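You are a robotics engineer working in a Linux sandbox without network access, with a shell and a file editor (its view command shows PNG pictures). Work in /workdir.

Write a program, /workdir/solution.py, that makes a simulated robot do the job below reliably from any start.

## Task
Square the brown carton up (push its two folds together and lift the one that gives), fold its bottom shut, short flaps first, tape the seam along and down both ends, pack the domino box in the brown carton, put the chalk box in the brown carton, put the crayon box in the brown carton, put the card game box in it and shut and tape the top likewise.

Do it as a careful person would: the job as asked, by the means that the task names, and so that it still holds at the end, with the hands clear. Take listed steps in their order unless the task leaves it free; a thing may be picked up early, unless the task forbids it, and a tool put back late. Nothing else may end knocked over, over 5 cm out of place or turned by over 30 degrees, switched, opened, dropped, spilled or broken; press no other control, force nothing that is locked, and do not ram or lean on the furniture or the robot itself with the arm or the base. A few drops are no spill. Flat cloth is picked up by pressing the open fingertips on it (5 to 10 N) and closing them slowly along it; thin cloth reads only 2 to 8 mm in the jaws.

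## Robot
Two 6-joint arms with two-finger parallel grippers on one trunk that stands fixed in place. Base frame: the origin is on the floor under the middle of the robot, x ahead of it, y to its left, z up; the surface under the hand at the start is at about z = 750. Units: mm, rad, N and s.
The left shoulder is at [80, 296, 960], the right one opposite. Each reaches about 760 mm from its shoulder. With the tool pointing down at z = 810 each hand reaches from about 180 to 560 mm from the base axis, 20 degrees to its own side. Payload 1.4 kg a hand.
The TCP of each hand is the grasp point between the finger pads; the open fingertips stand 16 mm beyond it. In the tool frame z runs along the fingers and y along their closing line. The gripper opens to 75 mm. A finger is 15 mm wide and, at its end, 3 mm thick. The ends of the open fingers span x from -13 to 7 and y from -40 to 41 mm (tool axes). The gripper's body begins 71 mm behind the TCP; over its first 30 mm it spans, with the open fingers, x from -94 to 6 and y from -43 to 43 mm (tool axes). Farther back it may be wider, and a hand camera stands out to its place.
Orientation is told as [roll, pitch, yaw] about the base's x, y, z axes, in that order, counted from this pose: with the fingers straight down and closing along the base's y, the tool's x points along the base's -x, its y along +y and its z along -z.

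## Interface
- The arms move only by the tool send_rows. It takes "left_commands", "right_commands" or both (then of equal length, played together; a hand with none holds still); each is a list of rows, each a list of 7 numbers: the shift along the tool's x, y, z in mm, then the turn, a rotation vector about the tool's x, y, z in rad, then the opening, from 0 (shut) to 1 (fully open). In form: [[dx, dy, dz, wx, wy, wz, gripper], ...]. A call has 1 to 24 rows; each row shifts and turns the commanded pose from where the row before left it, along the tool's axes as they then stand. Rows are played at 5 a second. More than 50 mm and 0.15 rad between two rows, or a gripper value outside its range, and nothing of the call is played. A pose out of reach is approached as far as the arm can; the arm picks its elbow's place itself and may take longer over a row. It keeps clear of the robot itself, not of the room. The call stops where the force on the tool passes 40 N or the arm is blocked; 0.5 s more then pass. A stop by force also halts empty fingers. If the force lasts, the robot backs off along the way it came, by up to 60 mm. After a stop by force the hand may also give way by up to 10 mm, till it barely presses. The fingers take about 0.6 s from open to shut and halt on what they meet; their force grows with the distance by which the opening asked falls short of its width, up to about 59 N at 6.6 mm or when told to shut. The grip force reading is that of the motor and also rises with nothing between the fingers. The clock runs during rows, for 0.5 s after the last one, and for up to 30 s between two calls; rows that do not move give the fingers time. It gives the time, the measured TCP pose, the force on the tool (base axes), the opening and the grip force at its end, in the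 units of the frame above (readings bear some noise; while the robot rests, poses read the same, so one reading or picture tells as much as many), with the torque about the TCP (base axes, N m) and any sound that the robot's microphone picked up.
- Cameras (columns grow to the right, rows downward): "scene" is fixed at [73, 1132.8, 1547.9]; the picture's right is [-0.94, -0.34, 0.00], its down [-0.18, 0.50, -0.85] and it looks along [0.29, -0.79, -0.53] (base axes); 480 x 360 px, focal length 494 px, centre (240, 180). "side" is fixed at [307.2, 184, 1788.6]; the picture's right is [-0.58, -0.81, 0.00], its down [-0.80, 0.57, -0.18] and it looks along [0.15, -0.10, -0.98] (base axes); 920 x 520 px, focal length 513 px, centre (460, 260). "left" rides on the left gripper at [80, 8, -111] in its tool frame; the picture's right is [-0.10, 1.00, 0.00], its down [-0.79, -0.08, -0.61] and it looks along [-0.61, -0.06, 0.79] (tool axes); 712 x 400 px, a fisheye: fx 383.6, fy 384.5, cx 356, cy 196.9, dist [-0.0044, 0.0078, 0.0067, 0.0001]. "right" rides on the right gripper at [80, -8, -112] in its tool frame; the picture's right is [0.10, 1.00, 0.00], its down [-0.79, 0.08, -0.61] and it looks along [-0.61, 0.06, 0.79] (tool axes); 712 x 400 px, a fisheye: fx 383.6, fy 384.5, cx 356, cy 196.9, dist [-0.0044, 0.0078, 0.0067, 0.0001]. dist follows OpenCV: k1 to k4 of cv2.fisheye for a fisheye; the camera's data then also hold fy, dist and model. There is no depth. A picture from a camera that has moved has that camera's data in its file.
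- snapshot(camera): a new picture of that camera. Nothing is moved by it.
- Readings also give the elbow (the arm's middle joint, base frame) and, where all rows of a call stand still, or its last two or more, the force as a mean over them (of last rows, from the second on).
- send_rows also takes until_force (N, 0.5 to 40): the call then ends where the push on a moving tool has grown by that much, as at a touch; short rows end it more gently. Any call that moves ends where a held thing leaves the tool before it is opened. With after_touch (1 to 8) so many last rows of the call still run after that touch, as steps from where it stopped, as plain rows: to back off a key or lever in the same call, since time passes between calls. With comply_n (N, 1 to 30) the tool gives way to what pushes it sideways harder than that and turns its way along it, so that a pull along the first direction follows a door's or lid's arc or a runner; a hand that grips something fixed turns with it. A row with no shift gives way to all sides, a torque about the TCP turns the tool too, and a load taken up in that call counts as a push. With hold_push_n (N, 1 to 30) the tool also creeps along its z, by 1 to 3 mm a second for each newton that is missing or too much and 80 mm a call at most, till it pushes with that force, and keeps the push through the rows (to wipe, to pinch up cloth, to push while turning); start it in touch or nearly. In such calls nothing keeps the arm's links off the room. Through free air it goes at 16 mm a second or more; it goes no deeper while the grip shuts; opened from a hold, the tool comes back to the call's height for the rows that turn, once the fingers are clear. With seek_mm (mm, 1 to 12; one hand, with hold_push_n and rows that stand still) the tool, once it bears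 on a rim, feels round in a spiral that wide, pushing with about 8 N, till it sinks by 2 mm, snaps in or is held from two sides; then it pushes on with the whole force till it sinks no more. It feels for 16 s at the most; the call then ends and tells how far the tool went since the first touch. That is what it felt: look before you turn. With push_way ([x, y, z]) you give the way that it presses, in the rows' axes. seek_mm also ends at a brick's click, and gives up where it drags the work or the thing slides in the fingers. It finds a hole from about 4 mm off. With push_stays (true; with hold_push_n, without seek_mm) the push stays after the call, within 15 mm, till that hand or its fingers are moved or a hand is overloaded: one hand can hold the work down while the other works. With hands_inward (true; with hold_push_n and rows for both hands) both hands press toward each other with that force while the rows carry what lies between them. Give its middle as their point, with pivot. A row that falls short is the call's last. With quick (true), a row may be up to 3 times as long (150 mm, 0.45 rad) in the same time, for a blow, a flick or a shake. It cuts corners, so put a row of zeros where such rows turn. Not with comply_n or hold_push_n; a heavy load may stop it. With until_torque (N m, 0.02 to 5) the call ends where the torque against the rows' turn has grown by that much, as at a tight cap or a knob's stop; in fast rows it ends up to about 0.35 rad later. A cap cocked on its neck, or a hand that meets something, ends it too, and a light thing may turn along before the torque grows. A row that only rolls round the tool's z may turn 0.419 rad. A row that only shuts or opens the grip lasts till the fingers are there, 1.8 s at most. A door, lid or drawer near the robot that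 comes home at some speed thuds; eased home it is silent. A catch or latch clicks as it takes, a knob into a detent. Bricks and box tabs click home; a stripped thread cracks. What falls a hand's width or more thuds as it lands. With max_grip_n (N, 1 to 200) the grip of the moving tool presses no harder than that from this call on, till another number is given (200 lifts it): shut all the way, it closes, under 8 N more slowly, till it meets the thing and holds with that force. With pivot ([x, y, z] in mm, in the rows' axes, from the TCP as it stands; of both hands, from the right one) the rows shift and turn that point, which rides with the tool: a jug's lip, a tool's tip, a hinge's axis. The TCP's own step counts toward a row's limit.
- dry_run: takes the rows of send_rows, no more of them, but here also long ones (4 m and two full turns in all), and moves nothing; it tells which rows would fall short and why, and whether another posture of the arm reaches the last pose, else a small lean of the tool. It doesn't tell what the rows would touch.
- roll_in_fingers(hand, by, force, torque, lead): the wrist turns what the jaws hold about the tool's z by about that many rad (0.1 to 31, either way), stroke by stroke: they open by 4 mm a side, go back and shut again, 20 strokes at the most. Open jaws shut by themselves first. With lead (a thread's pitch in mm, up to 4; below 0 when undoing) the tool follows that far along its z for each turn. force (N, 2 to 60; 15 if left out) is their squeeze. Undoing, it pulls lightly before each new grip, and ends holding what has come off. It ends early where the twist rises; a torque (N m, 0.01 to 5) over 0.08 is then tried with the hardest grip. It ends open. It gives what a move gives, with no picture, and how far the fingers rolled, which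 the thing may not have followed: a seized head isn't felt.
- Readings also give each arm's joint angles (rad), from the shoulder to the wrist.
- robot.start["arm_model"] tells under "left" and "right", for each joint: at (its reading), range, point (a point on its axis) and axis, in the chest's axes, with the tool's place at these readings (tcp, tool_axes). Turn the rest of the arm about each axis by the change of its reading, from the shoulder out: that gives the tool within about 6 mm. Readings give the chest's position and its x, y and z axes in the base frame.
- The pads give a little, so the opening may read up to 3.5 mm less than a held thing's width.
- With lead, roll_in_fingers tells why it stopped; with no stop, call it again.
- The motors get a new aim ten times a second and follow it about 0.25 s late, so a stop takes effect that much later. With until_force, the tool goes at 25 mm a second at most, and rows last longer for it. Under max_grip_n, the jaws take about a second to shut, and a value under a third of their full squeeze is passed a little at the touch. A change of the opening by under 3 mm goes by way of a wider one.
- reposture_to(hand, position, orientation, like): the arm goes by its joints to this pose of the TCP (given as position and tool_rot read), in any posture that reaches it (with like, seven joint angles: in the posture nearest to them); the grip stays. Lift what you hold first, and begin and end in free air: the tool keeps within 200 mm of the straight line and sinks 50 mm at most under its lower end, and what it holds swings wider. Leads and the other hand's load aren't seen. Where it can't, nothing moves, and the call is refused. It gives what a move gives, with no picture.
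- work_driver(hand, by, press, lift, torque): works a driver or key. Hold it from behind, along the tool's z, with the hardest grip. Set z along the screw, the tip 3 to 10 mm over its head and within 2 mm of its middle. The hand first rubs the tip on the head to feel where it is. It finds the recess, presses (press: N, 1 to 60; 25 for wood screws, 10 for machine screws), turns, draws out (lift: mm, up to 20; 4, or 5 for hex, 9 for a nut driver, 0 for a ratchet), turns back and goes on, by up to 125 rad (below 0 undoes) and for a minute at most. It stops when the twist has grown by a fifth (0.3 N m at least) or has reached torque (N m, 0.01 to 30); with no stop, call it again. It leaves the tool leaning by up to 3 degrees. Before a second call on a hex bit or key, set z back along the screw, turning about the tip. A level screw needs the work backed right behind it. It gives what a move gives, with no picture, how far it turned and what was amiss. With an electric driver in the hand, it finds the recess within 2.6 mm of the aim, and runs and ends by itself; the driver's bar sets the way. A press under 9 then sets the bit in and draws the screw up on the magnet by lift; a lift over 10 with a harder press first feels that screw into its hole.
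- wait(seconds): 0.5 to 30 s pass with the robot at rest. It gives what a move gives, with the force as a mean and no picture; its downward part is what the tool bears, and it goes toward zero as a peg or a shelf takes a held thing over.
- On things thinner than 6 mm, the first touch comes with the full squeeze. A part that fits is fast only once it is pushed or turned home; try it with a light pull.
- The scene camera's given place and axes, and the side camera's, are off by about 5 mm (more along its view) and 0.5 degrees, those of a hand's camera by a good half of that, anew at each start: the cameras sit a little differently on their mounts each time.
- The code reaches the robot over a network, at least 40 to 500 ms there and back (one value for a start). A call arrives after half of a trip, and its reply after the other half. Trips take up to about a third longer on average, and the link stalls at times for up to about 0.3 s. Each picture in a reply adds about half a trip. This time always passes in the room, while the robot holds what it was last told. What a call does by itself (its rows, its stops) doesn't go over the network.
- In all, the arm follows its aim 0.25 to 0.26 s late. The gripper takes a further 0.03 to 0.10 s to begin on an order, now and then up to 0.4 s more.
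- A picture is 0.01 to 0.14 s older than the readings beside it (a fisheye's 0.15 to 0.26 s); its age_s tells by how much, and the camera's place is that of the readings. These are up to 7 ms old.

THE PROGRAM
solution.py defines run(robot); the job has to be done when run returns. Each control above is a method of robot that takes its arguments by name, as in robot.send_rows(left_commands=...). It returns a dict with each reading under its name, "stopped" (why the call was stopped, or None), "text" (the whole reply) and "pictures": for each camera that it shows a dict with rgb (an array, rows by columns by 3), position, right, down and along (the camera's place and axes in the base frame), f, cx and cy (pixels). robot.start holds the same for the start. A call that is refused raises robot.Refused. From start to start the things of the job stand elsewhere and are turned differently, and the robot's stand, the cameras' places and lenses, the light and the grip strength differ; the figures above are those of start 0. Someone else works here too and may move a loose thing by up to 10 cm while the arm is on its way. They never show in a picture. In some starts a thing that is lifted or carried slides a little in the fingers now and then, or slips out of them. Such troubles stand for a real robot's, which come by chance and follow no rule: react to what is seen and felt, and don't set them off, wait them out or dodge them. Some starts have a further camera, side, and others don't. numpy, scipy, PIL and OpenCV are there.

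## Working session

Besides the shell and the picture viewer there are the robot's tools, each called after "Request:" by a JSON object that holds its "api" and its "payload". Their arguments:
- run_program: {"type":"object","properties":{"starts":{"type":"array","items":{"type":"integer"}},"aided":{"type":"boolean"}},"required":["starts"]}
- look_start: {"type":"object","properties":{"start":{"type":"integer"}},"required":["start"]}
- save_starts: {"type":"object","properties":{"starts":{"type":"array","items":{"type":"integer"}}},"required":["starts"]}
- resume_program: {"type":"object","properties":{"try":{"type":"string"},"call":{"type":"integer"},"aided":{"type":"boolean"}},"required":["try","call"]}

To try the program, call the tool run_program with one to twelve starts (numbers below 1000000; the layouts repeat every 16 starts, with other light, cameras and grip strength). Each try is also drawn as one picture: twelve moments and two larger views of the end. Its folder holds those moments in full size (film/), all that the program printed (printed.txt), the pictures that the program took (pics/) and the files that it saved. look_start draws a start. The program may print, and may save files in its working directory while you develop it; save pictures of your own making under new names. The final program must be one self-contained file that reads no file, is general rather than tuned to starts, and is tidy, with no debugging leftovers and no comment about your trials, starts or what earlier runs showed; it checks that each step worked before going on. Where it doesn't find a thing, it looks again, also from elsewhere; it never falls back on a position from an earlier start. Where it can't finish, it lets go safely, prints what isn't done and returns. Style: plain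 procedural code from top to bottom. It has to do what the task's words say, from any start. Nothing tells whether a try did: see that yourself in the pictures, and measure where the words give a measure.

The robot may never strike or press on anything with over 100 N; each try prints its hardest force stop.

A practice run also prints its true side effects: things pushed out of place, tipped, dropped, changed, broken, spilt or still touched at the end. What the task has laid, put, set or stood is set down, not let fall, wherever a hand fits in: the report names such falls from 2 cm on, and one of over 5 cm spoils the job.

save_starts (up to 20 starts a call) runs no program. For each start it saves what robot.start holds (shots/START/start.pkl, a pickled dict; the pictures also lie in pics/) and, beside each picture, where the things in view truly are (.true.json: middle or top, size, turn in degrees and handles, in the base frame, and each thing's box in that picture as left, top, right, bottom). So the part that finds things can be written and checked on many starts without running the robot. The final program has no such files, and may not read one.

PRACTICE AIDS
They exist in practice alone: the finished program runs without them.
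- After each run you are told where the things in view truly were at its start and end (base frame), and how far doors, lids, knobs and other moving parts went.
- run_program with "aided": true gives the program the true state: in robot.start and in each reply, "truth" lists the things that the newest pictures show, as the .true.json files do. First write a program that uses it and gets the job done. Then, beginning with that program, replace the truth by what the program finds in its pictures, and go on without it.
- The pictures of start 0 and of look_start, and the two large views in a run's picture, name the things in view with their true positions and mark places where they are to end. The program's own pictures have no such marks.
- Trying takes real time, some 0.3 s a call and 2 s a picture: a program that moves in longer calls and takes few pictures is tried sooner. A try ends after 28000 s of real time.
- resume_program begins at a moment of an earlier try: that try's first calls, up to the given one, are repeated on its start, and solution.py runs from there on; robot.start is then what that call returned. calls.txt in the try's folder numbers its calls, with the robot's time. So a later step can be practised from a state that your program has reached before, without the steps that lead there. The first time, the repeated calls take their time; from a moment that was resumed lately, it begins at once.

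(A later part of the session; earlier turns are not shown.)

```bash
cd /workdir; cat src/c_steps.py
```

```text
# ---------------------------------------------------------------- loose boxes

def outline(centre, yaw, size, spacing=15.):
    xs = np.linspace(-size[0] / 2, size[0] / 2, int(size[0] / spacing) + 2)
    ys = np.linspace(-size[1] / 2, size[1] / 2, int(size[1] / spacing) + 2)
    return flat(centre) + np.array([(x, y, 0) for x in xs for y in ys]) @ about_z(yaw).T


def gap(points, area):
    """How far the nearest of the points lies outside a rectangle (centre, yaw, size)."""
    centre, yaw, size = area
    beyond = np.abs((points - centre) @ about_z(yaw))[:, :2] - np.array(size[:2]) / 2
    return (np.linalg.norm(np.maximum(beyond, 0), axis=1) + np.minimum(beyond.max(axis=1), 0)).min()


def on_board(points):
    centre, yaw = world['board']
    return (np.array(BOARD_SIZE) / 2 - np.abs((points - centre) @ about_z(yaw))[:, :2]).min()


def box_areas(but=None):
    return [(*world['boxes'][name], BOXES[name]) for name in world['boxes'] if name != but]


def gun_areas(hub, yaw):
    turn = about_z(yaw)
    return [(hub, yaw, (112, 112)), (hub + turn @ vec(80, -42, 0), yaw - 25, (95, 55)),
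            (hub + turn @ vec(-115, -25, 0), yaw, (135, 30))]


def work_areas():
    return [(world['spot'], WORK_HEADING, (290, 230)), (world['spot'], WORK_HEADING, (350, 110))]


def box_tool(yaw, pitch=0., tilt=0.):
    """Tool axes over a box, with the camera toward yaw and lowered by pitch."""
    return about_z(yaw) @ about_x(tilt) @ about_y(pitch) @ np.diag([1., -1., -1.])


def box_grip(name, centre, yaw, pitch, tilt, along):
    return (flat(centre) + heading(yaw) * along + UP * (BOARD_TOP + BOXES[name][2] - 2),
            box_tool(yaw, pitch, tilt), 1., ZERO)


def grip_room(name, aim):
    """Free room round the open hand at a box."""
    tips = aim[0] + np.array([(x, y, 0) for x in (-30, 7) for y in (-44, 44)]) @ aim[1].T
    room = min(gap(tips, area) for area in box_areas(name) + gun_areas(*world['gun']))
    if world['carton'] is not None:
        room = min(room, gap(np.vstack([aim[0] + HAND_OUTLINE @ aim[1].T, tips]), (*world['carton'], (LENGTH, WIDTH))) - 12)
    return room


def choose_grip(name, along, hands=HANDS):
    """The hand and attitude (yaw, pitch, tilt) that take a box most squarely, or None."""
    centre, yaw = world['boxes'][name]
    choices = []
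    for hand in hands:
        for way in (yaw, yaw + 180):
            for pitch in (0, 8, -8, 16):
                for tilt in (0, 6, -6, 12, -12):
                    aim = box_grip(name, centre, way, pitch, tilt, along)
                    if margin(hand, aim) > 0.12 and grip_room(name, aim) > 0:
                        cost = abs(pitch) + 2 * abs(tilt) + np.linalg.norm(flat(centre - ARM_BASE[hand])) / 10
                        choices.append((cost - 10 * min(margin(hand, aim), 0.4), hand, (way, pitch, tilt)))
    return min(choices)[1:] if choices else None


def hover(hand, aim, height):
    return within_reach(hand, shifted(aim, UP * height))


def approach(hand, aim, height):
    """Swing to above an aim by way of a point high over it."""
    swing(**{hand: hover(hand, aim, max(height, 1010 - aim[0][2]))})
    move(step=45, rest=1, **{hand: [hover(hand, aim, height)]})


def lift_away(hand):
    aim = arms['aim'][hand]
    move(step=45, **{hand: [hover(hand, aim, 70), hover(hand, aim, max(70, 1010 - aim[0][2]))]})


def drag_box(name):
    """Draw a box that cannot be gripped where it lies toward one of the arms."""
    centre, yaw = world['boxes'][name]
    points = outline(centre, yaw, BOXES[name])
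    others = box_areas(name) + gun_areas(*world['gun'])
    if world['carton'] is not None:
        others.append((*world['carton'], (LENGTH + 20, WIDTH + 20)))
    choices = []
    for hand in HANDS:
        distance = np.linalg.norm(flat(centre - ARM_BASE[hand]))
        for skew in (0, 20, -20, 40, -40, 60, -60):
            way = heading(bearing(ARM_BASE[hand] - centre) + skew)
            travel = max(60., distance - 490)
            behind = flat(centre) + way * (((points - centre) @ way).min() - 20) + UP * (BOARD_TOP + 8)
            tool = leaning(-way, 12)
            start = within_reach(hand, fingertip(behind, tool, 0.45))
            end = within_reach(hand, fingertip(behind + way * (travel + 20), tool, 0.45))
            room = min(gap(points + way * travel * k, area) for area in others for k in (0.5, 1))
            room = min(room, on_board(flat(centre)[None] + way * travel) - 30)
            if min(margin(hand, start), margin(hand, end)) > 0.1:
                choices.append((distance + abs(skew) - 5 * min(room, 15), hand, start, end))
    if not choices:
        raise Trouble(f'the {name} is out of reach')
    _, hand, start, end = min(choices, key=lambda choice: choice[0])
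    approach(hand, start, 70)
    move(step=15, **{hand: [start]})
    move(step=12, rest=1, **{hand: [end]})
    lift_away(hand)
    withdraw(hand)


def pick_box(name, along, hands=HANDS):
    """Grip a box at a distance along it from its middle and lift it; gives the hand and the grip's attitude."""
    for _ in range(6):
        find_box(name)
        choice = choose_grip(name, along, hands) or choose_grip(name, along)
        if choice is None:
            drag_box(name)
            continue
        hand, (way, pitch, tilt) = choice
        expected = world['boxes'][name][0]
        approach(hand, box_grip(name, expected, way, pitch, tilt, along), 100)
        if see_box(name, hand) and np.linalg.norm(world['boxes'][name][0] - expected) < 30:
            centre, yaw = world['boxes'][name]
            way += wrapped(yaw - way, 180)
            aim = box_grip(name, centre, way, pitch, tilt, along)
            if margin(hand, aim) > 0:
                above = hover(hand, aim, 42)
                move(**{hand: [above]})
                move(step=15, rest=1, **{hand: [shifted(aim, flat(settle(hand, above)))]})
                set_jaws(hand, 0., BOX_GRIP)
                move(step=20, **{hand: [hover(hand, (*aim[:2], 0., ZERO), 55)]})
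                if holds_box(name, hand):
                    return hand, (way, pitch, tilt)
                move(step=15, **{hand: [(*aim[:2], 0., ZERO)]} if jaw_width(hand) > 5 else {hand: [above]})
                set_jaws(hand, 1.)
        lift_away(hand)
        withdraw(hand)
    raise Trouble(f'the {name} could not be gripped')


def holds_box(name, hand):
    return -6 < jaw_width(hand) - BOXES[name][1] < 4


def move_box_clear(name, areas):
    """Set a box down on the nearest free place of the board outside the areas."""
    hand, (way, pitch, _) = pick_box(name, 0.)
    start = world['boxes'][name][0]
    taken = areas + box_areas(name) + gun_areas(*world['gun'])
    choices = []
    for centre in outline(*world['board'], BOARD_SIZE, 25.):
        for yaw in (bearing(ARM_BASE[hand] - centre), way):
            points = outline(centre, yaw, BOXES[name], 30.)
            if on_board(points) > 5 and margin(hand, box_grip(name, centre, yaw, pitch, 0, 0)) > 0.2:
                room = min(gap(points, area) for area in taken)
                choices.append((np.linalg.norm(flat(centre - start)) - 15 * min(room, 25), tuple(centre), yaw))
    _, centre, yaw = min(choices)
    aim = (*box_grip(name, vec(*centre), yaw, pitch, 0, 0)[:2], 0., ZERO)
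    if world['carton'] is None:
        swing(**{hand: hover(hand, aim, 75)})
    else:
        lift_away(hand)
        approach(hand, aim, 75)
    move(step=15, rest=1, **{hand: [shifted(aim, -UP * 2)]})
    set_jaws(hand, 1.)
    world['boxes'][name] = vec(*centre), yaw
    lift_away(hand)
    withdraw(hand)


def clear_areas(areas, also_taken=()):
    for name in list(world['boxes']):
        if min(gap(outline(*world['boxes'][name], BOXES[name]), area) for area in areas) < 0:
            move_box_clear(name, areas + list(also_taken))


# ---------------------------------------------------------------- squaring up

def fold_areas():
    """Where the fingers come down beside the flat carton's two folds."""
    centre, yaw, _ = world['tube']
    turn = about_z(yaw)
    return [(centre + turn @ vec(20, 130, 0), yaw, (90, 60)), (centre + turn @ vec(20, -262, 0), yaw, (90, 44))]


def corner_offset(angle):
    """From the right-hand fold on the board to the corner that rises, in the lying carton's axes."""
    return vec(0, -140 * cos(radians(angle)), 140 * sin(radians(angle)))


def at_left_fold(turn, point, force=ZERO):
    tool = turn @ axes(vec(0, -0.63, -0.78), vec(-1, 0, 0))
    return within_reach('left', fingertip(point, tool, 0., turn @ force), -turn[:, 1])


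def at_right_fold(turn, point, force=ZERO, risen=0.):
    tool = turn @ axes(vec(0.05 + 0.35 * risen, 0.105, -1), vec(-1, 0, 0))
    return within_reach('right', fingertip(point, tool, 0., turn @ force), -turn[:, 1])


def lying_folds():
    centre, yaw, _ = world['tube']
    turn = about_z(yaw)
    middle = flat(centre) + UP * BOARD_TOP
    return turn, middle + turn[:, 1] * 100, middle - turn[:, 1] * 100


def open_tube():
    """Push the two folds together and lift the right one, which gives, until the walls stand."""
    for _ in range(3):
        turn, fold, hinge = lying_folds()
        across = turn[:, 1]
        swing(left=at_left_fold(turn, fold + across * 18 + UP * 110),
              right=at_right_fold(turn, hinge - across * 158 + UP * 110))
        if not see_tube(0.):
            raise Trouble('the flat carton is not where it was')
        if np.linalg.norm(lying_folds()[1] - fold) < 25:
            break
    turn, fold, hinge = lying_folds()
    across = turn[:, 1]
    corner = hinge - across * 140
    move(step=25, left=[at_left_fold(turn, fold + across * 18 + UP * z) for z in (50, 12)],
         right=[at_right_fold(turn, corner - across * 18 + UP * z) for z in (50, 12)])
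    move(step=4, left=[at_left_fold(turn, fold + across * 18 - UP * 4)],
         right=[at_right_fold(turn, corner - across * 18 - UP * 3)])
    move(step=6, rest=1, left=[at_left_fold(turn, fold + across * 2 + UP * 3, vec(0, -3, -2))],
         right=[at_right_fold(turn, corner - across * 2 + UP * 4, vec(0, 3, 0))])
    fold = fold + across * ((tip_position('left') - fold) @ across)
    hinge = hinge + across * ((tip_position('right') - corner) @ across)
    if abs((fold - hinge) @ across - 200) > 30:
        raise Trouble('the fingers missed the folds')
    move(step=12, rest=1, left=[at_left_fold(turn, fold + UP * 3, vec(0, -30, -2))],
         right=[at_right_fold(turn, hinge - across * 140 + UP * 4, vec(0, 30, 0))])
    slide = across * np.clip((world['spot'] + vec(0, 20, 0) - (fold + hinge) / 2) @ across, -130, 0)
    for stretch in (((3, 30),), ((9, 30),), ((15, 22), (22, 16)), ((30, 11), (45, 7), (60, 5), (75, 4), (90, 3))):
        left, right = [], []
        for angle, push in stretch:
            way = unit(vec(0, 200, 0) - corner_offset(angle))
            slid = slide * max(0, angle - 22) / 68
            left.append(at_left_fold(turn, fold + slid + UP * 3, vec(0, -push * way[1], -2)))
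            right.append(at_right_fold(turn, hinge + slid + turn @ corner_offset(angle) + UP * (4 - angle / 8),
                                       way * push, min(1., angle / 70)))
        move(step=8 if stretch[0][0] < 10 else 14, rest=1, left=left, right=right)
    fold, hinge = fold + slide, hinge + slide
    move(step=16, rest=1, left=[at_left_fold(turn, fold + UP * 3, vec(0, 0, -2))],
         right=[at_right_fold(turn, hinge + turn @ corner_offset(angle) - UP * 8 - across * back, ZERO, 1.)
                for angle, back in ((70, 0), (50, 5), (35, 15), (25, 30))])
    move(right=[hover('right', arms['aim']['right'], 70)])
    world['tube'] = (fold + hinge) / 2, world['tube'][1], 45.


def set_creases():
    """Fold the walls well past square, so that they stay square when they spring back."""
    turn, fold, hinge = lying_folds()
    across, sprung = turn[:, 1], world['tube'][2]
    tool = turn @ axes(vec(0.25, 0.58, -1), vec(-1, 0, 0))

    def hook(angle, force=ZERO, up=0., back=0.):
        lead = hinge + turn @ corner_offset(angle) + UP * (7 + up) + across * (36 - back)
        return within_reach('right', fingertip(lead - tool[:, 1] * 21.5, tool, 40 / 75, turn @ force), -tool[:, 1])

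    move(right=[hook(sprung, up=40, back=15)])
    move(step=12, rest=1, right=[hook(sprung, up=3, back=15), hook(sprung, up=3)])
    move(step=12, rest=1, left=[at_left_fold(turn, fold + UP * 3, vec(0, -3, -2))],
         right=[hook((sprung + 80) / 2, vec(0, 2, 0), 2), hook(80, vec(0, 3, -1)), hook(95, vec(0, 3, -6))])
    move(step=20, rest=1, left=[at_left_fold(turn, fold + across * 90 + UP * 75)], right=[hook(95, vec(0, 2, -6))])
    move(step=12, rest=1, right=[hook(angle, vec(0, 1.5, -6)) for angle in (100, 112, 124, 135)])
    dwell(CREASE_TIME)
    move(step=12, rest=1, right=[hook(angle, -UP * push) for angle, push in ((120, 5), (112, 4), (95, 3))]
         + [hook(85, up=8, back=12), hook(75, up=30, back=25)])
    move(right=[hover('right', arms['aim']['right'], 50)])
    world['tube'] = world['tube'][0], world['tube'][1], 85.
    withdraw(*HANDS)


def square_up():
    open_tube()
    set_creases()
    see_tube(85.)


# ---------------------------------------------------------------- turning the carton over

def clamp_aim(hand, centre, turn, half, phase, force=0., out=0.):
    """A hand on its side of the carton: with a phase, on two fingers that turn with it, else on one point."""
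    outward = turn[:, 1] * SIDE[hand]
    point = centre + outward * (half + out)
    if phase is None:
        tool = leaning(heading(-92 * SIDE[hand]), 60) @ about_z(-60 * SIDE[hand])
        return fingertip(point, tool, 0., -outward * force)
    forward = turn @ about_y(phase)[:, 0]
    tool = axes(forward * sin(radians(37)) - outward * cos(radians(37)), forward + outward)
    return fingertip(point, tool, 70 / 75, -outward * force, -4.)


def tip_over(centre, yaw, goal, goal_yaw, corners, phases, hold):
    """Clamp the carton across its axis y, lift it, turn it a quarter about that axis and set it down."""
    half = corners[:, 1].max()

    def clamps(middle, turn, force=0., out=0.):
        return {hand: clamp_aim(hand, middle + turn @ hold, turn, half, phases[hand], force, out) for hand in HANDS}

    def carry(stations, **pace):
        move(**{hand: [station[hand] for station in stations] for hand in HANDS}, **pace)

    def raised(station, height):
        return {hand: hover(hand, aim, height) for hand, aim in station.items()}

    turn = about_z(yaw)
    swing(**raised(clamps(centre, turn, out=60), max(60, 1000 - centre[2])))
    carry([raised(clamps(centre, turn, out=45), 50), clamps(centre, turn, out=22)])
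    carry([clamps(centre, turn, 1.), clamps(centre, turn, CLAMP_FORCE)], step=6, rest=1)
    stations = []
    for share in np.linspace(0, 1, 11):
        turn = about_z(yaw + (goal_yaw - yaw) * share ** 2) @ about_y(90 * share)
        middle = flat(centre + (goal - centre) * share) + UP * (BOARD_TOP + 35 - (corners @ turn[2]).min())
        stations.append(clamps(middle, turn, CLAMP_FORCE))
< truncated lines 322-337 >
... world['spot'], WORK_HEADING - 90, block((-121, -103, -72), (121, 103, 72)),
             {'left': 60, 'right': None}, ZERO)
    world['carton'] = world['spot'], WORK_HEADING
    see_carton(BOTTOM_UP_Z, 0, 0)


def turn_upright():
    centre, way = world['carton']
    phases = {'left': None, 'right': 45}
    tip_over(flat(centre) + UP * BOTTOM_UP_Z, way - 90, world['spot'], WORK_HEADING - 90,
             block((-103, -73, -121), (103, 73, 53)), phases, vec(0, 0, -10))
    world['carton'] = world['spot'], WORK_HEADING
    see_carton_on_end()
    centre, way = world['carton']
    tip_over(flat(centre) + UP * (BOARD_TOP + 103.4), way - 90, world['spot'], WORK_HEADING - 90,
             block((-121, -73, -103), (53, 73, 103)), phases, vec(-15, 0, 0))
    world['carton'] = world['spot'], WORK_HEADING
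    see_carton(UPRIGHT_Z, 0, 0)


# ---------------------------------------------------------------- flaps

def carton_axes(level):
    """The middle of the upper rim, the way along the seam toward the near end, and the way across it."""
    centre, way = world['carton']
    return flat(centre) + UP * (level + HEIGHT / 2), heading(way), heading(way - 90)


def on_flap(hinge, inward, angle, tool, force=0., off=0., edge=None):
    """Shut fingers on the outside of a flap that is folded in by an angle."""
    c, s = cos(radians(angle)), sin(radians(angle))
    normal = UP * s - inward * c
    edge = np.interp(angle, [30, 80], [-10, 4]) if edge is None else edge
    return fingertip(hinge + (UP * c + inward * s) * 55 + normal * (2 + off), tool, 0., -normal * force, edge)


def fold_short_flaps(level):
    """Fold both in against each other, then press each well past level so that it stays down."""
    rim, along, _ = carton_axes(level)
    near_hinge, far_hinge = rim + along * LENGTH / 2, rim - along * LENGTH / 2

    def near(angle, force=0., off=0.):
        return on_flap(near_hinge, -along, angle, leaning(-along, np.interp(angle, [0, 45, 90, 140], [55, 45, 33, 28])), force, off)

    def far(angle, force=0., off=0.):
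        return within_reach('right', on_flap(far_hinge, along, angle, leaning(unit(flat(far_hinge - ARM_BASE['right'])), 25),
                                             force, off + 2, -3.))

    def far_deep(angle, force=0., off=0.):
        return within_reach('left', on_flap(far_hinge, along, angle, leaning(-along, 28), force, off, 4.))

    swing(left=hover('left', near(0, off=35), 45), right=hover('right', far(0, off=35), 70))
    move(step=25, left=[near(0, off=25)], right=[far(0, off=25)])
    for angle, force in ((3, 2), (25, 5), (50, 5.5), (80, 5)):
        move(step=10, rest=1, left=[near(angle, force)], right=[far(angle, force)])
    move(step=15, left=[near(80, 4), near(90, 4)], right=[far(55, off=3), hover('right', far(55, off=3), 65)])
    withdraw('right')
    for press in (near, far_deep):
        if press is far_deep:
            move(left=[shifted(near(90), UP * 75), far_deep(50, off=35)])
            move(step=12, left=[far_deep(55), far_deep(75, 3), far_deep(90, 4)])
        move(step=12, rest=1, left=[press(angle, 5) for angle in (105, 122, 138)])
        dwell(CREASE_TIME)
        move(step=15, left=[press(115, 2), press(90, off=5)])
    move(step=40, left=[hover('left', far_deep(90), 100)])
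    withdraw('left')


def fold_long_flaps(level):
    """Fold both shut and hold them a while; they spring back about halfway."""
    rim, _, across = carton_axes(level)
    pointing = {'left': heading(265), 'right': across}

    def press(angle, force=0., off=0.):
        lean = np.interp(angle, [0, 90], [54, 50])
        return {hand: on_flap(rim + UP * 3.5 + across * SIDE[hand] * WIDTH / 2, -across * SIDE[hand], angle,
                              leaning(pointing[hand], lean), force, off) for hand in HANDS}

    def both(stations, **pace):
        move(**{hand: [station[hand] for station in stations] for hand in HANDS}, **pace)

    swing(**{hand: hover(hand, aim, 50) for hand, aim in press(0, off=50).items()})
    both([press(0, off=30)])
    for angle, force in ((5, 2), (20, 6), (35, 8), (50, 9), (65, 10), (80, 10), (92, 11)):
        both([press(angle, force)], step=10, rest=1)
    dwell(CREASE_TIME)
    both([press(70, 2), press(50, off=5), press(35, off=25)], step=15)
    withdraw(*HANDS)


def fold_flaps(level):
    fold_short_flaps(level)
    see_carton(level, 90, 0)
    fold_long_flaps(level)
    see_carton(level, 90, 53)


# ---------------------------------------------------------------- tape gun

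def gun_grip(second):
    """The hand's place in the gun's axes: camera toward the handle's end, or, for taping, toward the roller."""
    if second:
        return GUN_HANDLE, axes(vec(sin(radians(15)), 0, -cos(radians(15))), vec(1, 0, 0))
    return GUN_HANDLE, axes(-UP, vec(-1, 0, 0))


def gun_aim(roller, gun, second=True, opening=0., force=ZERO):
    place, tool = gun_grip(second)
    return roller + gun @ place, gun @ tool, opening, force


def lying_gun_aim(hub, yaw, second, opening=0.):
    return gun_aim(flat(hub) + UP * GUN_LYING_Z - about_z(yaw) @ GUN_HUB, about_z(yaw), second, opening)


def roller_position():
    position, tool = pose('right')
    place, grip = gun_grip(True)
    return position - tool @ grip.T @ place


def holds_gun():
    return 15 < jaw_width('right') < 30


def bear_gun(second):
    place, tool = gun_grip(second)
    arms['load']['right'] = 3.7, tool.T @ (vec(-115, 55, 0) - place), tool.T @ -place


def grip_gun(second):
    """Look at the lying gun from above, grip its handle and lift it a little."""
    for _ in range(4):
        expected = world['gun'][0]
        approach('right', lying_gun_aim(*world['gun'], False, 1.), 120)
        if not see_gun():
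            lift_away('right')
            find_gun()
        elif np.linalg.norm(world['gun'][0] - expected) < 30:
            aim = lying_gun_aim(*world['gun'], second, 0.75)
            if margin('right', aim) < 0:
                return False
            swing(right=backed(aim, 90))
            move(right=[backed(aim, 45)])
            move(step=15, rest=2, right=[shifted(aim, flat(settle('right', backed(aim, 45))) - UP * 2)])
            set_jaws('right', 0., 200)
            if holds_gun():
                bear_gun(second)
                move(step=15, rest=1, right=[shifted(lying_gun_aim(*world['gun'], second), UP * 45)])
                return True
            set_jaws('right', 0.75)
            move(right=[backed(aim, 90)])
    raise Trouble('the tape gun could not be gripped')


def lay_gun(hub, yaw, second):
    aim = lying_gun_aim(hub, yaw, second)
    move(step=20, turn=0.1, right=[shifted(aim, UP * 45)])
    move(step=8, rest=1, right=[shifted(aim, flat(settle('right', shifted(aim, UP * 45))))])
    arms['load']['right'] = None
    set_jaws('right', 0.)
    set_jaws('right', 0.75)
    move(right=[backed(arms['aim']['right'], 100)])
    world['gun'] = hub, yaw


def regrip_place():
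    """A free place near the gun where it lies so turned that the hand can take it either way round."""
    hub, yaw = world['gun']
    taken = box_areas() + work_areas()
    choices = []
    for shift in outline(ZERO, 0, (200, 100), 20.):
        for turned in range(int(yaw), int(yaw) + 100, 5):
            if on_board((hub + shift)[None]) > 42 and min(
                    margin('right', lying_gun_aim(hub + shift, turned, second)) for second in (False, True)) > 0.2:
                points = np.vstack([outline(*area, 25.) for area in gun_areas(hub + shift, turned)])
                room = min(gap(points, area) for area in taken)
                choices.append((np.linalg.norm(shift) / 10 + (turned - yaw) / 3 - 2 * min(room, 25), tuple(hub + shift), turned))
    _, place, turned = min(choices)
    return vec(*place), turned


def take_gun():
    for _ in range(3):
        if margin('right', lying_gun_aim(*world['gun'], True)) > 0.05 and grip_gun(True):
            move(step=25, right=[shifted(arms['aim']['right'], UP * 90)])
            return
        grip_gun(False)
        lay_gun(*regrip_place(), False)
    raise Trouble('the tape gun could not be taken for taping')


def swing_gun(goal, lowest):
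    """Carry the gun to an aim by the joints, with its roller no lower than a height."""
    place, grip = gun_grip(True)
    way = joint_way('right', arms['aim']['right'], goal, 24)
    rollers = [aim[0] - aim[1] @ grip.T @ place for aim in way]
    move(step=45, rest=1, right=[shifted(aim, UP * max(0., lowest - roller[2])) for aim, roller in zip(way, rollers)])


def put_gun_down():
    swing_gun(shifted(lying_gun_aim(*world['gun'], True), UP * 135), GUN_LYING_Z + 110)
    lay_gun(*world['gun'], True)
    lift_away('right')
    withdraw('right')


def put_gun_back():
    grip_gun(False)
    lay_gun(*world['gun home'], False)
    lift_away('right')
    withdraw('right')


# ---------------------------------------------------------------- taping

def seam_aim(level, spot, height, pitch, push=0., press=0., offset=ZERO):
    """The roller at a spot along the seam and a height over it, pushing along the seam and pressing down."""
    rim, along, _ = carton_axes(level)
    c, s = cos(radians(pitch)), sin(radians(pitch))
    nose, back = -along * c - UP * s, UP * c - along * s
    return gun_aim(rim + along * spot + UP * (5.3 + height) + offset, np.column_stack([nose, back, np.cross(nose, back)]),
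                   force=along * push - UP * press)


def astride_seam(level, up=0., force=ZERO):
    rim, along, _ = carton_axes(level)
    return fingertip(rim + along * 70 + UP * (5.2 + up), leaning(-along, 55), 0.9, force, 7.)


def beside_seam(level, up=0., force=ZERO):
    rim, along, across = carton_axes(level)
    return fingertip(rim + across * 52 + UP * (5.2 + up), leaning(about_z(-45) @ -along, 48), 0., force, 7.)


def run_tape(level):
    """Roll one strip up the far end, along the seam and down the near end, and cut it."""
    ready = seam_aim(level, -150, 75, 80)
    move(rest=1, right=[ready])
    error = see_roller(level)
    rim, along, across = carton_axes(level)
    lane = [-across * (error @ across) - UP * error[2]]
    offset = [lane[0]]

    def roll(stations, hold, step):
        move(step=step, rest=1, right=[seam_aim(level, *station, offset=offset[0]) for station in stations], left=[hold])
        drift = (roller_position() - rim - lane[0]) @ across
        offset[0] = lane[0] + across * np.clip((offset[0] - lane[0]) @ across - 0.7 * drift, -15, 15)

    swing(left=astride_seam(level, 75))
    move(step=10, rest=1, left=[astride_seam(level, 30), astride_seam(level, 0, -UP * 18)])
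    firm, against = astride_seam(level, 0, -UP * 18), astride_seam(level, 0, -UP * 18 - along * 4)
    roll([(-145, -52, 80)], firm, 25)
    roll([(-122, -52, 80)], firm, 10)
    roll([(-116, -52, 80, 6)], against, 8)
    roll([(-116, -25, 80, 6, -1)], against, 6)
    roll([(-116, 0, 80, 6, -1)], against, 6)
    roll([(-118, 4, 80, 1), (-120, 42, 78)], firm, 8)
    roll([(-86, 42, 76)], firm, 8)
    roll([(-86, 18, 76)], firm, 6)
    roll([(-86, 12.5, 76, 0, 7)], firm, 6)
    roll([(-55, 12.5, 72, 1, 7)], firm, 6)
    move(step=15, left=[astride_seam(level, 30)])
    move(step=15, rest=1, left=[beside_seam(level, 30), beside_seam(level, 0, -UP * 15)])
    firm, against = beside_seam(level, 0, -UP * 15), beside_seam(level, 0, -UP * 20 + along * 4)
    for spot, pitch in ((-30, 66), (-5, 60), (20, 55), (45, 50), (70, 45), (95, 40)):
        roll([(spot, 12.5, pitch, 1, 7)], firm, 8)
    roll([(98, 18, 40), (132, 24, 38), (132, -8, 38)], firm, 8)
    roll([(116, -8, 38, -7)], against, 6)
    roll([(116, -30, 38, -7, 1)], against, 6)
    roll([(116, -52, 38, -7, 1)], against, 6)
    roll([(116, -52, 52, -3)], against, 6)
    roll([(145, -50, 50)], firm, 10)
    roll([(140, 60, 45)], firm, 20)
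    move(left=[beside_seam(level, 20), backed(beside_seam(level, 20), 90)])
    move(right=[seam_aim(level, 0, 75, 60), ready])
    withdraw('left')


def tape_seam(level):
    take_gun()
    swing_gun(seam_aim(level, -190, 75, 80), GUN_LYING_Z + 110)
    run_tape(level)
    see_carton(level, 90, 90)
    move(right=[seam_aim(level, -190, 75, 80)])
    put_gun_down()


# ---------------------------------------------------------------- packing

def slot_aims(name, hand, slot, floor, pitch):
    """The way of a held box from above the open carton down to its slot."""
    rim, along, _ = carton_axes(UPRIGHT_Z)
    length, _, height = BOXES[name]
    best = None
    for way in (world['carton'][1] + 90, world['carton'][1] - 90):
        def at(spot, z):
            tilt = 8 * spot / 60 * (heading(way - 90) @ along)
            return within_reach(hand, (flat(rim) + along * spot + heading(way) * 39 + UP * z, box_tool(way, 0, tilt), 0., ZERO))
        low = BOARD_TOP + 7 + floor + height - 2 + (length - 18) * sin(radians(max(0., pitch))) / 2
        aims = [at(slot / 4, z) for z in (1000, 940, 880)] + [at(slot / 2, 850), at(slot, max(low + 8, 828)), at(slot, low - 3)]
        score = min(margin(hand, aim) for aim in aims) + aims[-1][1][:, 2] @ -UP
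        if best is None or score > best[0]:
            best = score, aims
    return best[1]


def pack_box(name, slot, floor):
    hand, (_, pitch, _) = pick_box(name, BOXES[name][0] / 2 - 18)
    aims = slot_aims(name, hand, slot, floor, pitch)
    lift_away(hand)
    swing(**{hand: aims[0]})
    offset = flat(settle(hand, aims[0]))
    move(step=20, **{hand: [shifted(aim, offset) for aim in aims[1:3]]})
    offset = flat(settle(hand, aims[2]))
    move(step=10, rest=1, **{hand: [shifted(aim, offset) for aim in aims[3:]]})
    set_jaws(hand, (BOXES[name][1] + 9) / 75)
    opening = arms['aim'][hand][2]
    move(step=20, **{hand: [(*shifted(aim, offset)[:2], opening, ZERO) for aim in
                            [shifted(aims[-1], UP * 25)] + aims[3::-1]]})
    del world['boxes'][name]
    withdraw(hand)
    see_carton(UPRIGHT_Z, 0, 0)


def pack():
    for name, slot, floor in (('domino box', 60, 0), ('chalk box', -60, 0), ('crayon box', 0, 0), ('card game box', 0, 28)):
        pack_box(name, slot, floor)


# ---------------------------------------------------------------- the job

def prepare():
    survey()
    board, yaw = world['board']
    world['spot'] = vec(max(378., board[0] - 95), np.clip(board[1] + 20, -20, 45), 0)
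    world['gun home'] = world['gun']
    centre, yaw, _ = world['tube']
    clear_areas(work_areas() + fold_areas(), [(centre - about_z(yaw)[:, 1] * 70, yaw, (241, 340))])


def begin(robot):
    arms.update(robot=robot, reply=robot.start, heard='', sent={}, aim={}, load={hand: None for hand in HANDS})
    for hand in HANDS:
        accept_pose(hand, min(1., jaw_width(hand) / 75))
    world.update(boxes={}, carton=None)


STEPS = [prepare, square_up, stand_bottom_up, lambda: fold_flaps(BOTTOM_UP_Z), lambda: tape_seam(BOTTOM_UP_Z), turn_upright,
         pack, lambda: fold_flaps(UPRIGHT_Z), lambda: tape_seam(UPRIGHT_Z), put_gun_back]
```

```bash
cd /workdir; sed -n 295,345p src/c_steps.py; cat dev/aid.py dev/fake2.py dev/hand.py dev/lay.py
```

```text
    forward = turn @ about_y(phase)[:, 0]
    tool = axes(forward * sin(radians(37)) - outward * cos(radians(37)), forward + outward)
    return fingertip(point, tool, 70 / 75, -outward * force, -4.)


def tip_over(centre, yaw, goal, goal_yaw, corners, phases, hold):
    """Clamp the carton across its axis y, lift it, turn it a quarter about that axis and set it down."""
    half = corners[:, 1].max()

    def clamps(middle, turn, force=0., out=0.):
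        return {hand: clamp_aim(hand, middle + turn @ hold, turn, half, phases[hand], force, out) for hand in HANDS}

    def carry(stations, **pace):
        move(**{hand: [station[hand] for station in stations] for hand in HANDS}, **pace)

    def raised(station, height):
        return {hand: hover(hand, aim, height) for hand, aim in station.items()}

    turn = about_z(yaw)
    swing(**raised(clamps(centre, turn, out=60), max(60, 1000 - centre[2])))
    carry([raised(clamps(centre, turn, out=45), 50), clamps(centre, turn, out=22)])
    carry([clamps(centre, turn, 1.), clamps(centre, turn, CLAMP_FORCE)], step=6, rest=1)
    stations = []
    for share in np.linspace(0, 1, 11):
        turn = about_z(yaw + (goal_yaw - yaw) * share ** 2) @ about_y(90 * share)
        middle = flat(centre + (goal - centre) * share) + UP * (BOARD_TOP + 35 - (corners @ turn[2]).min())
        stations.append(clamps(middle, turn, CLAMP_FORCE))
    carry(stations, step=22, rest=1)
    middle = middle - UP * 37
    carry([clamps(middle, turn, CLAMP_FORCE), clamps(middle, turn, 1.)], step=6, rest=1)
    carry([clamps(middle, turn, out=35)], step=12)
    carry([raised(clamps(middle, turn, out=55), 50), raised(clamps(middle, turn, out=60), max(60, 1000 - middle[2]))], step=40)
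    withdraw(*HANDS)


def block(low, high):
    return np.array([(x, y, z) for x in (low[0], high[0]) for y in (low[1], high[1]) for z in (low[2], high[2])], float)


def stand_bottom_up():
    centre, yaw, angle = world['tube']
    middle = flat(centre) + UP * (BOARD_TOP + 2) + about_z(yaw) @ corner_offset(angle) / 2
    tip_over(middle, yaw, world['spot'], WORK_HEADING - 90, block((-121, -103, -72), (121, 103, 72)),
             {'left': 60, 'right': None}, ZERO)
    world['carton'] = world['spot'], WORK_HEADING
    see_carton(BOTTOM_UP_Z, 0, 0)


def turn_upright():
    centre, way = world['carton']
    phases = {'left': None, 'right': 45}
"""dev wrapper: builds the job from src/, adds logging, checkpoints and (optionally) truth in place of vision"""
import sys,pickle,os,types,time,copy
sys.path.insert(0,'/workdir/dev')
import numpy as np, lib, steps
from kin import *
np.set_printoptions(precision=1,suppress=True,linewidth=200)
def build(vision):
    J=types.ModuleType('job')
    for f in ['a_motion']+(['b_vision'] if vision else [])+['c_steps']:
        exec(compile(open(f'/workdir/src/{f}.py').read(),f+'.py','exec'),J.__dict__)
    return J
class Spy:
    def __init__(s,r,n=0): s.r=r; s.start=r.start; s.n=n; s.last=r.start; s.log=[]; s.truth={}; s.pics=[]; s.note(r.start)
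    def note(s,r):
        if 'left_position' in r: s.last=r
        for t in r.get('truth') or []: s.truth[t['name']]=t
        s.cur={t['name']:t for t in r.get('truth') or []} or getattr(s,'cur',{})
    def T(s): return s.cur
    def __getattr__(s,k):
        def f(**kw):
            r=getattr(s.r,k)(**kw); s.n+=1; s.note(r)
            if hasattr(s,'hook'): s.hook(k,kw,r)
            return r
        return f
def fmt(v): return ' '.join(f'{x:.0f}' for x in v)
def state(spy):
    T=spy.T(); o=steps.cpose(spy) if T else None; g=lambda n:(f"{T['brown carton '+n]['now']:.0f}" if 'brown carton '+n in T else '?')
    if o is None: return ''
    return f"C {fmt(o[0])} top {o[1][0,0]:.2f} {o[1][1,0]:.2f} {o[1][2,0]:.2f} az {degrees(atan2(o[1][1,1],o[1][0,1]))%180:.0f} th {o[2]:.0f} b "+' '.join(g(k+' bottom flap') for k in('left','right','front','back'))+' t '+' '.join(g(k+' top flap') for k in('left','right','front','back'))
def truth_layer(J,spy,fake):
    W=J.world
    def snap(tag,hands=J.HANDS,fixed=()):
        if fake: return
        P={}
        for c in list(hands)+list(fixed): P[c]=spy.snapshot(camera=c)['pictures'][c]
        spy.pics.append(dict(tag=tag,n=spy.n,pics=P,truth=copy.deepcopy(spy.T()),alltruth=copy.deepcopy(spy.truth),world=copy.deepcopy(W),reply={k:v for k,v in spy.last.items() if k not in('pictures','truth')}))
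    def gun():
        g=spy.truth['red tape gun']; W['gun']=J.flat(np.array(g['centre'])+Rz(radians(g['yaw']))@V(31,7.5,0)),g['yaw']
    def box(n): t=spy.truth[n]; W['boxes'][n]=J.flat(t['centre']),t['yaw']
    def survey():
        J.swing(**{h:(*J.arm_chain(h,V(-J.SIDE[h]*0.3,0,1.6,1.45,0,0))[:2],1.,J.ZERO) for h in J.HANDS}); snap('survey',fixed=('scene','side'))
        import lay; k=int(os.environ.get('LAY') or os.getcwd().split('start')[-1])%16; W['board']=V(*lay.BOARD[k],0),0.
        for n,t in {**lay.truth(k+16),**lay.truth(k)}.items(): spy.truth.setdefault(n,t)
        spy.truth.setdefault('red tape gun',{'centre':[lay.BOARD[k][0]+9,lay.BOARD[k][1]-360,788],'yaw':0})
        for n in J.BOXES: box(n)
        gun(); t=spy.truth['brown carton inside']; y=t['yaw']+90; W['tube']=J.flat(np.array(t['top'])+Rz(radians(y))@V(45,0,0)),y,0.
    def see_tube(a):
        snap(f'tube {a}')
        if fake: return True
        c,R,th=steps.cpose(spy); W['tube']=J.flat(c-R@V(0,-70*cos(radians(th)),70*sin(radians(th)))),degrees(atan2(R[1,1],R[0,1]))-90,th; return True
    def carton(tag):
        snap(tag,fixed=('scene',))
        if fake: return True
        c,R,th=steps.cpose(spy); a=degrees(atan2(R[1,1],R[0,1]))%180 if abs(R[2,1])<.7 else degrees(atan2(R[1,0],R[0,0]))%180
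        W['carton']=J.flat(c),a; return True
    def see_box(n,h):
        snap('box '+n,(h,))
        if not fake: box(n)
        return True
    def see_gun():
        snap('gun',('right',))
        if not fake: gun()
        return True
    def see_roller(level):
        snap(f'roller {level}',('left',),('scene',))
        if fake: return J.ZERO
        p,R=J.pose('right'); err=lib.true_gun(spy.truth['red tape gun'],R@J.gun_grip(True)[1].T)[0]-J.roller_position(); print('roller error',err); return err
    J.__dict__.update(survey=survey,see_tube=see_tube,see_carton=lambda l,s,g:carton(f'carton {l} {s} {g}'),see_carton_on_end=lambda:carton('end'),
        see_box=see_box,find_box=lambda n:None if fake else box(n),see_gun=see_gun,find_gun=gun,see_roller=see_roller)
def make(vision=False,frm=None,steps_=None,patch=None):
    """frm=(run,step): go on from that run's checkpoint"""
    def run(robot):
        fake=hasattr(robot,'fake'); J=build(vision); spy=Spy(robot); J.begin(spy); first=0; marks={}
        if not vision: truth_layer(J,spy,fake)
        if frm:
            marks=pickle.load(open(f'/workdir/runs/{frm[0]}/marks.pkl','rb')); m=marks[frm[1]]; first=frm[1]; marks={k:v for k,v in marks.items() if k<first}
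            J.world.update(m['world']); J.arms.update(m['arms']); spy.n=m['n']; spy.truth={**m['truth'],**spy.truth}
        if patch: patch(J,spy)
        out=open('trace.txt','w')
        def hook(k,kw,r):
            if fake: return robot.check(J,k,kw)
            if k=='snapshot': return
            f=sys._getframe(2); names=[]
            while f and f.f_code.co_filename in('a_motion.py','b_vision.py','c_steps.py'):
                if f.f_code.co_filename!='a_motion.py': names.append(f'{f.f_code.co_name}:{f.f_lineno}')
                f=f.f_back
            hs=[h for h in J.HANDS if h+'_commands' in kw]; J.arms['reply']=r
            s=f"{spy.n} t{r['clock']:.0f} {'<'.join(names[:2])} "+' '.join(f"{h[0]}[{fmt(J.pose(h)[0]-J.arms['aim'][h][0])} w{J.jaw_width(h):.0f}]" for h in hs)+' | '+state(spy)
            g=spy.T().get('red tape gun')
            if g and J.arms['load']['right'] and J.world['carton'] and any(n.startswith('run_tape') for n in names):
                o=steps.cpose(spy); e=J.heading(J.world['carton'][1]); A=np.array([e,np.cross(e,lib.UP),lib.UP])
                if o: s+=' roller '+fmt(A@(lib.true_gun(g,J.pose('right')[1]@J.gun_grip(True)[1].T)[0]-o[0]-lib.UP*52.3))
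            for n in J.BOXES:
                if n in spy.T() and any(x.startswith(('pack_box','pick_box','drag','move_box')) for x in names):
                    t=spy.T()[n]
                    if np.abs(np.array(t['centre'])-seen.get(n,0)).max()>1.5: s+=f" {n[:4]} {fmt(t['centre'])} y{t['yaw']:.0f} t{t.get('tilt',0):.0f}"
                    seen[n]=np.array(t['centre'])
            s+=' '+' '.join(l[:150] for l in r['text'].split('\n') if l.startswith(('heard','stopped')) or 'reach' in l)
            print(s,file=out,flush=True)
        seen={}; spy.hook=hook
        try:
            for i in range(first,(steps_ or len(J.STEPS))+1):
                marks[i]=dict(n=spy.n,world=copy.deepcopy(J.world),arms={k:copy.deepcopy(v) for k,v in J.arms.items() if k not in('robot','reply')},truth=copy.deepcopy(spy.truth),reply={k:v for k,v in spy.last.items() if k!='pictures'})
                pickle.dump(marks,open('marks.pkl','wb')); print('step',i,'call',spy.n,'t',spy.last['clock'],'' if fake else state(spy),flush=True)
                if i<(steps_ or len(J.STEPS)): J.STEPS[i]()
        finally:
            pickle.dump(spy.pics,open('looks.pkl','wb'))
    return run
"""ideal robot with a coarse collision check: fake2.py START... | RUN STEP"""
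import sys,pickle,runpy,os,traceback
sys.path.insert(0,'/workdir/dev')
from fake import *
import hand as Hd
class Fake2(Fake):
    fake=True
    def __init__(s,*a): super().__init__(*a); s.w={h:75. for h in BASE}; s.told=set(); s.rows=[]; s.calls=0
    def rep(s):
        r=super().rep(); r.pop('truth',None)
        for h in BASE: r[h+'_gripper_width']=s.w[h]
        return r
    def wait(s,seconds): s.t+=seconds; return s.rep()
    def send_rows(s,left_commands=None,right_commands=None,**k):
        s.rows=[]; C={'left':left_commands,'right':right_commands}; s.calls+=1
        names=[];f=sys._getframe(1); loc={}
        while f:
            if f.f_code.co_filename in('c_steps.py','a_motion.py'): names.append(f'{f.f_code.co_name}:{f.f_lineno}'); loc={**f.f_locals,**loc}
            f=f.f_back
        s.names=names
        for i in range(len(left_commands or right_commands)):
            for h in BASE:
                if C[h]:
                    w=C[h][i]; p,R=s.P[h]; s.P[h]=(p+R@w[:3],R@Rot.from_rotvec(w[3:6]).as_matrix()); assert np.linalg.norm(w[:3])<=50 and np.linalg.norm(w[3:6])<=0.15 and 0<=w[6]<=1,w
                    m=ik(h,*s.P[h])[1]
                    if m<0: s.tell(f'reach {h}',round(m,2))
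                    held=22 if any(n.startswith('grip_gun') for n in names) else {'d':46,'ch':45,'cr':50,'ca':54}[loc['name'][:1 if loc['name'][0]=='d' else 2]] if any(n.startswith('pick_box') for n in names) else 0
                    if w[6]>0: s.w[h]=w[6]*75
                    elif held or s.w[h] not in(22,46,45,50,54): s.w[h]=held
            s.rows.append(dict(s.P))
        s.t+=0.8+0.2*len(s.rows); return s.rep()
    def tell(s,what,val):
        key=(what,[n for n in s.names if not n.startswith(('move:','swing:','carry','both','roll:'))][:2]); k=str(key)
        if k not in s.told: s.told.add(k); print('   FAKE',*key,val)
    def check(s,J,k,kw):
        if k!='send_rows': return
        free=any(n.startswith(('swing','lift_away','approach')) for n in s.names); worst={}
        soft=any(J.arms['aim'][h][3].any() for h in BASE)
        for P in s.rows if not soft else [{h:J.arms['aim'][h][:2] for h in BASE}]:
            d={'hand-hand':Hd.hh(P['left'],P['right'])-15}
            for h in BASE:
                Q=P[h][0]+np.vstack([Hd.HP,[(0,38,16),(0,-38,16)]])@P[h][1].T
                d['beam '+h]=Hd.dbox(Q,(-80,-420,820),(160,420,885))-15; d['table '+h]=Q[:-2,2].min()-785
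                if J.world['carton'] and free and h+'_commands' in kw:
                    c,a=J.world['carton']; top=1001 if len(J.world['boxes'])==4 and not any(n.startswith(('pack','turn_up','tape_seam')) for n in s.names) else 965 if any(n.startswith(('tape_seam','turn_up')) for n in s.names) and len(J.world['boxes'])==4 else 932
                    d['carton '+h]=Hd.dbox((Q-c)@Rz(radians(a)),(-103,-73,700),(103,73,top))-12
                    if h=='right' and J.arms['load'][h]:
                        pl,g=J.gun_grip(True); G=P[h][1]@g.T; Q=P[h][0]+(np.array([(0,0,0),(12,0,25),(12,0,-25),(-12,35,0),(-110,112,0),(-60,80,0),(-290,32,0)])-pl)@G.T
                        d['gun-carton']=Hd.dbox((Q-c)@Rz(radians(a)),(-103,-73,700),(103,73,top))-20
            for n,v in d.items(): worst[n]=min(v,worst.get(n,0))
        for n,v in worst.items():
            if v<0: s.tell(n,round(v))
if __name__=='__main__':
    os.makedirs('/tmp/fk',exist_ok=True); os.chdir('/tmp/fk'); import aid
    if '_start' in sys.argv[1]:
        m=pickle.load(open(f'/workdir/runs/{sys.argv[1]}/marks.pkl','rb'))[int(sys.argv[2])]; r=Fake2(m['reply'],m['arms']['sent'])
        aid.make(False,(sys.argv[1],int(sys.argv[2])))(r); print('call',m['n'],'time',r.t)
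    else:
      for a in sys.argv[1:]:
        os.environ['LAY']=a; r=Fake2(pickle.load(open(f'/workdir/shots/{a}/start.pkl','rb')))
        try: aid.make()(r)
        except Exception: print(''.join(traceback.format_exc().splitlines(True)[-9:]))
        print('== start',a,'time',round(r.t),'calls',r.calls)
from lib import *
BOXES=[((-94,-43,-101),(6,43,-71)),((-78,-32,-240),(-14,32,-101)),((-18,-11,-135),(98,11,-105)),((-50,-14,-71),(7,14,-30)),((-94,-20,-71),(7,20,-55))]
def pts():
    P=[]
    for lo,hi in BOXES:
        g=[np.linspace(a,b,max(2,int((b-a)/22)+1)) for a,b in zip(lo,hi)]
        P+=[(x,y,z) for x in g[0] for y in g[1] for z in g[2]]
    return np.array(P)
HP=pts()
def dbox(Q,lo,hi):
    d=np.maximum(np.array(lo)-Q,Q-np.array(hi)); return (np.linalg.norm(np.maximum(d,0),axis=1)+np.minimum(d.max(1),0)).min()
def hh(a,b):
    Q=(a[0]+HP@a[1].T-b[0])@b[1]; return min(dbox(Q,*B) for B in BOXES)
def poke(tipp,d,lean,roll):
    R=frame(d*sin(radians(lean))-UP*cos(radians(lean)),x=-d-UP*0.5*(lean>5))@Rz(radians(roll)); return tip(R,tipp),R
from kin import *
import json,glob,pickle
def truth(s):
    T={}
    for f in glob.glob(f'/workdir/shots/{s}/pics/*.true.json'):
        for t in json.load(open(f))['things']: T[t['name']]=t
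    return T
SZ={'domino box':(115,46,36),'chalk box':(85,45,30),'crayon box':(95,50,28),'card game box':(82,54,24)}
BOARD=[(480,96),(390,-90),(490,10),(440,10),(390,110),(390,10),(490,60),(390,-90),(390,10),(390,10),(440,10),(490,60),(390,-90),(390,-40),(390,-40),(390,-40)]
if __name__=='__main__':
  import cv2
  W=np.full((4*330,4*470,3),255,np.uint8)
  for s in range(16):
    T=truth(s); st=pickle.load(open(f'/workdir/shots/{s}/start.pkl','rb'))
    px=lambda p:(int(235+(s%4)*470-p[1]*.42),int(330*(s//4)+335-p[0]*.42))
    def rect(c,size,yaw,col):
        P=[px(V(*c[:2],0)+Rz(radians(yaw))@V(a*size[0]/2,b*size[1]/2,0)) for a,b in((1,1),(1,-1),(-1,-1),(-1,1))]
        cv2.polylines(W,[np.array(P)],True,col,2)
    B={'centre':BOARD[s],'yaw':-90}; rect(B['centre'],(880,400),B['yaw'],(0,0,0))
    t=T.get('brown carton inside',{'yaw':-90,'top':(BOARD[s][0]-45,BOARD[s][1]+70,0)}); Rc=Rz(radians(t['yaw']+90)); c=np.array(t['top'])+Rc@V(45,-70,0); rect(c,(241,340),t['yaw']+90,(30,100,160))
    for n,col in zip(SZ,((0,0,255),(0,160,0),(0,200,230),(255,0,0))):
        if n in T: rect(T[n]['centre'],SZ[n],T[n]['yaw'],col)
    g=([v for k,v in T.items() if 'tape gun' in k]+[None])[0]
    if g: rect(g['centre'],(300,110),g['yaw'],(0,120,255))
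    for h in BASE: cv2.circle(W,px(BASE[h]),4,(0,0,0),-1); cv2.ellipse(W,px(BASE[h]),(int(485*.42),)*2,0,180,360,(200,200,200))
    cv2.drawMarker(W,px((390,0)),(255,0,255))
    cv2.putText(W,f"{s} {'side' if 'side' in st['pictures'] else ''}",((s%4)*470+5,330*(s//4)+25),0,0.7,(0,0,0),2)
    print(s,'side' in st['pictures'],np.round(st['pictures']['scene']['position']),g and (g['name'],g['yaw'],np.round(np.array(g['centre'][:2])-BOARD[s])),[k for k in T if not k.startswith('brown') and k not in SZ and 'gun' not in k and 'board' not in k])
  cv2.imwrite('/workdir/v/a.png',W)
```

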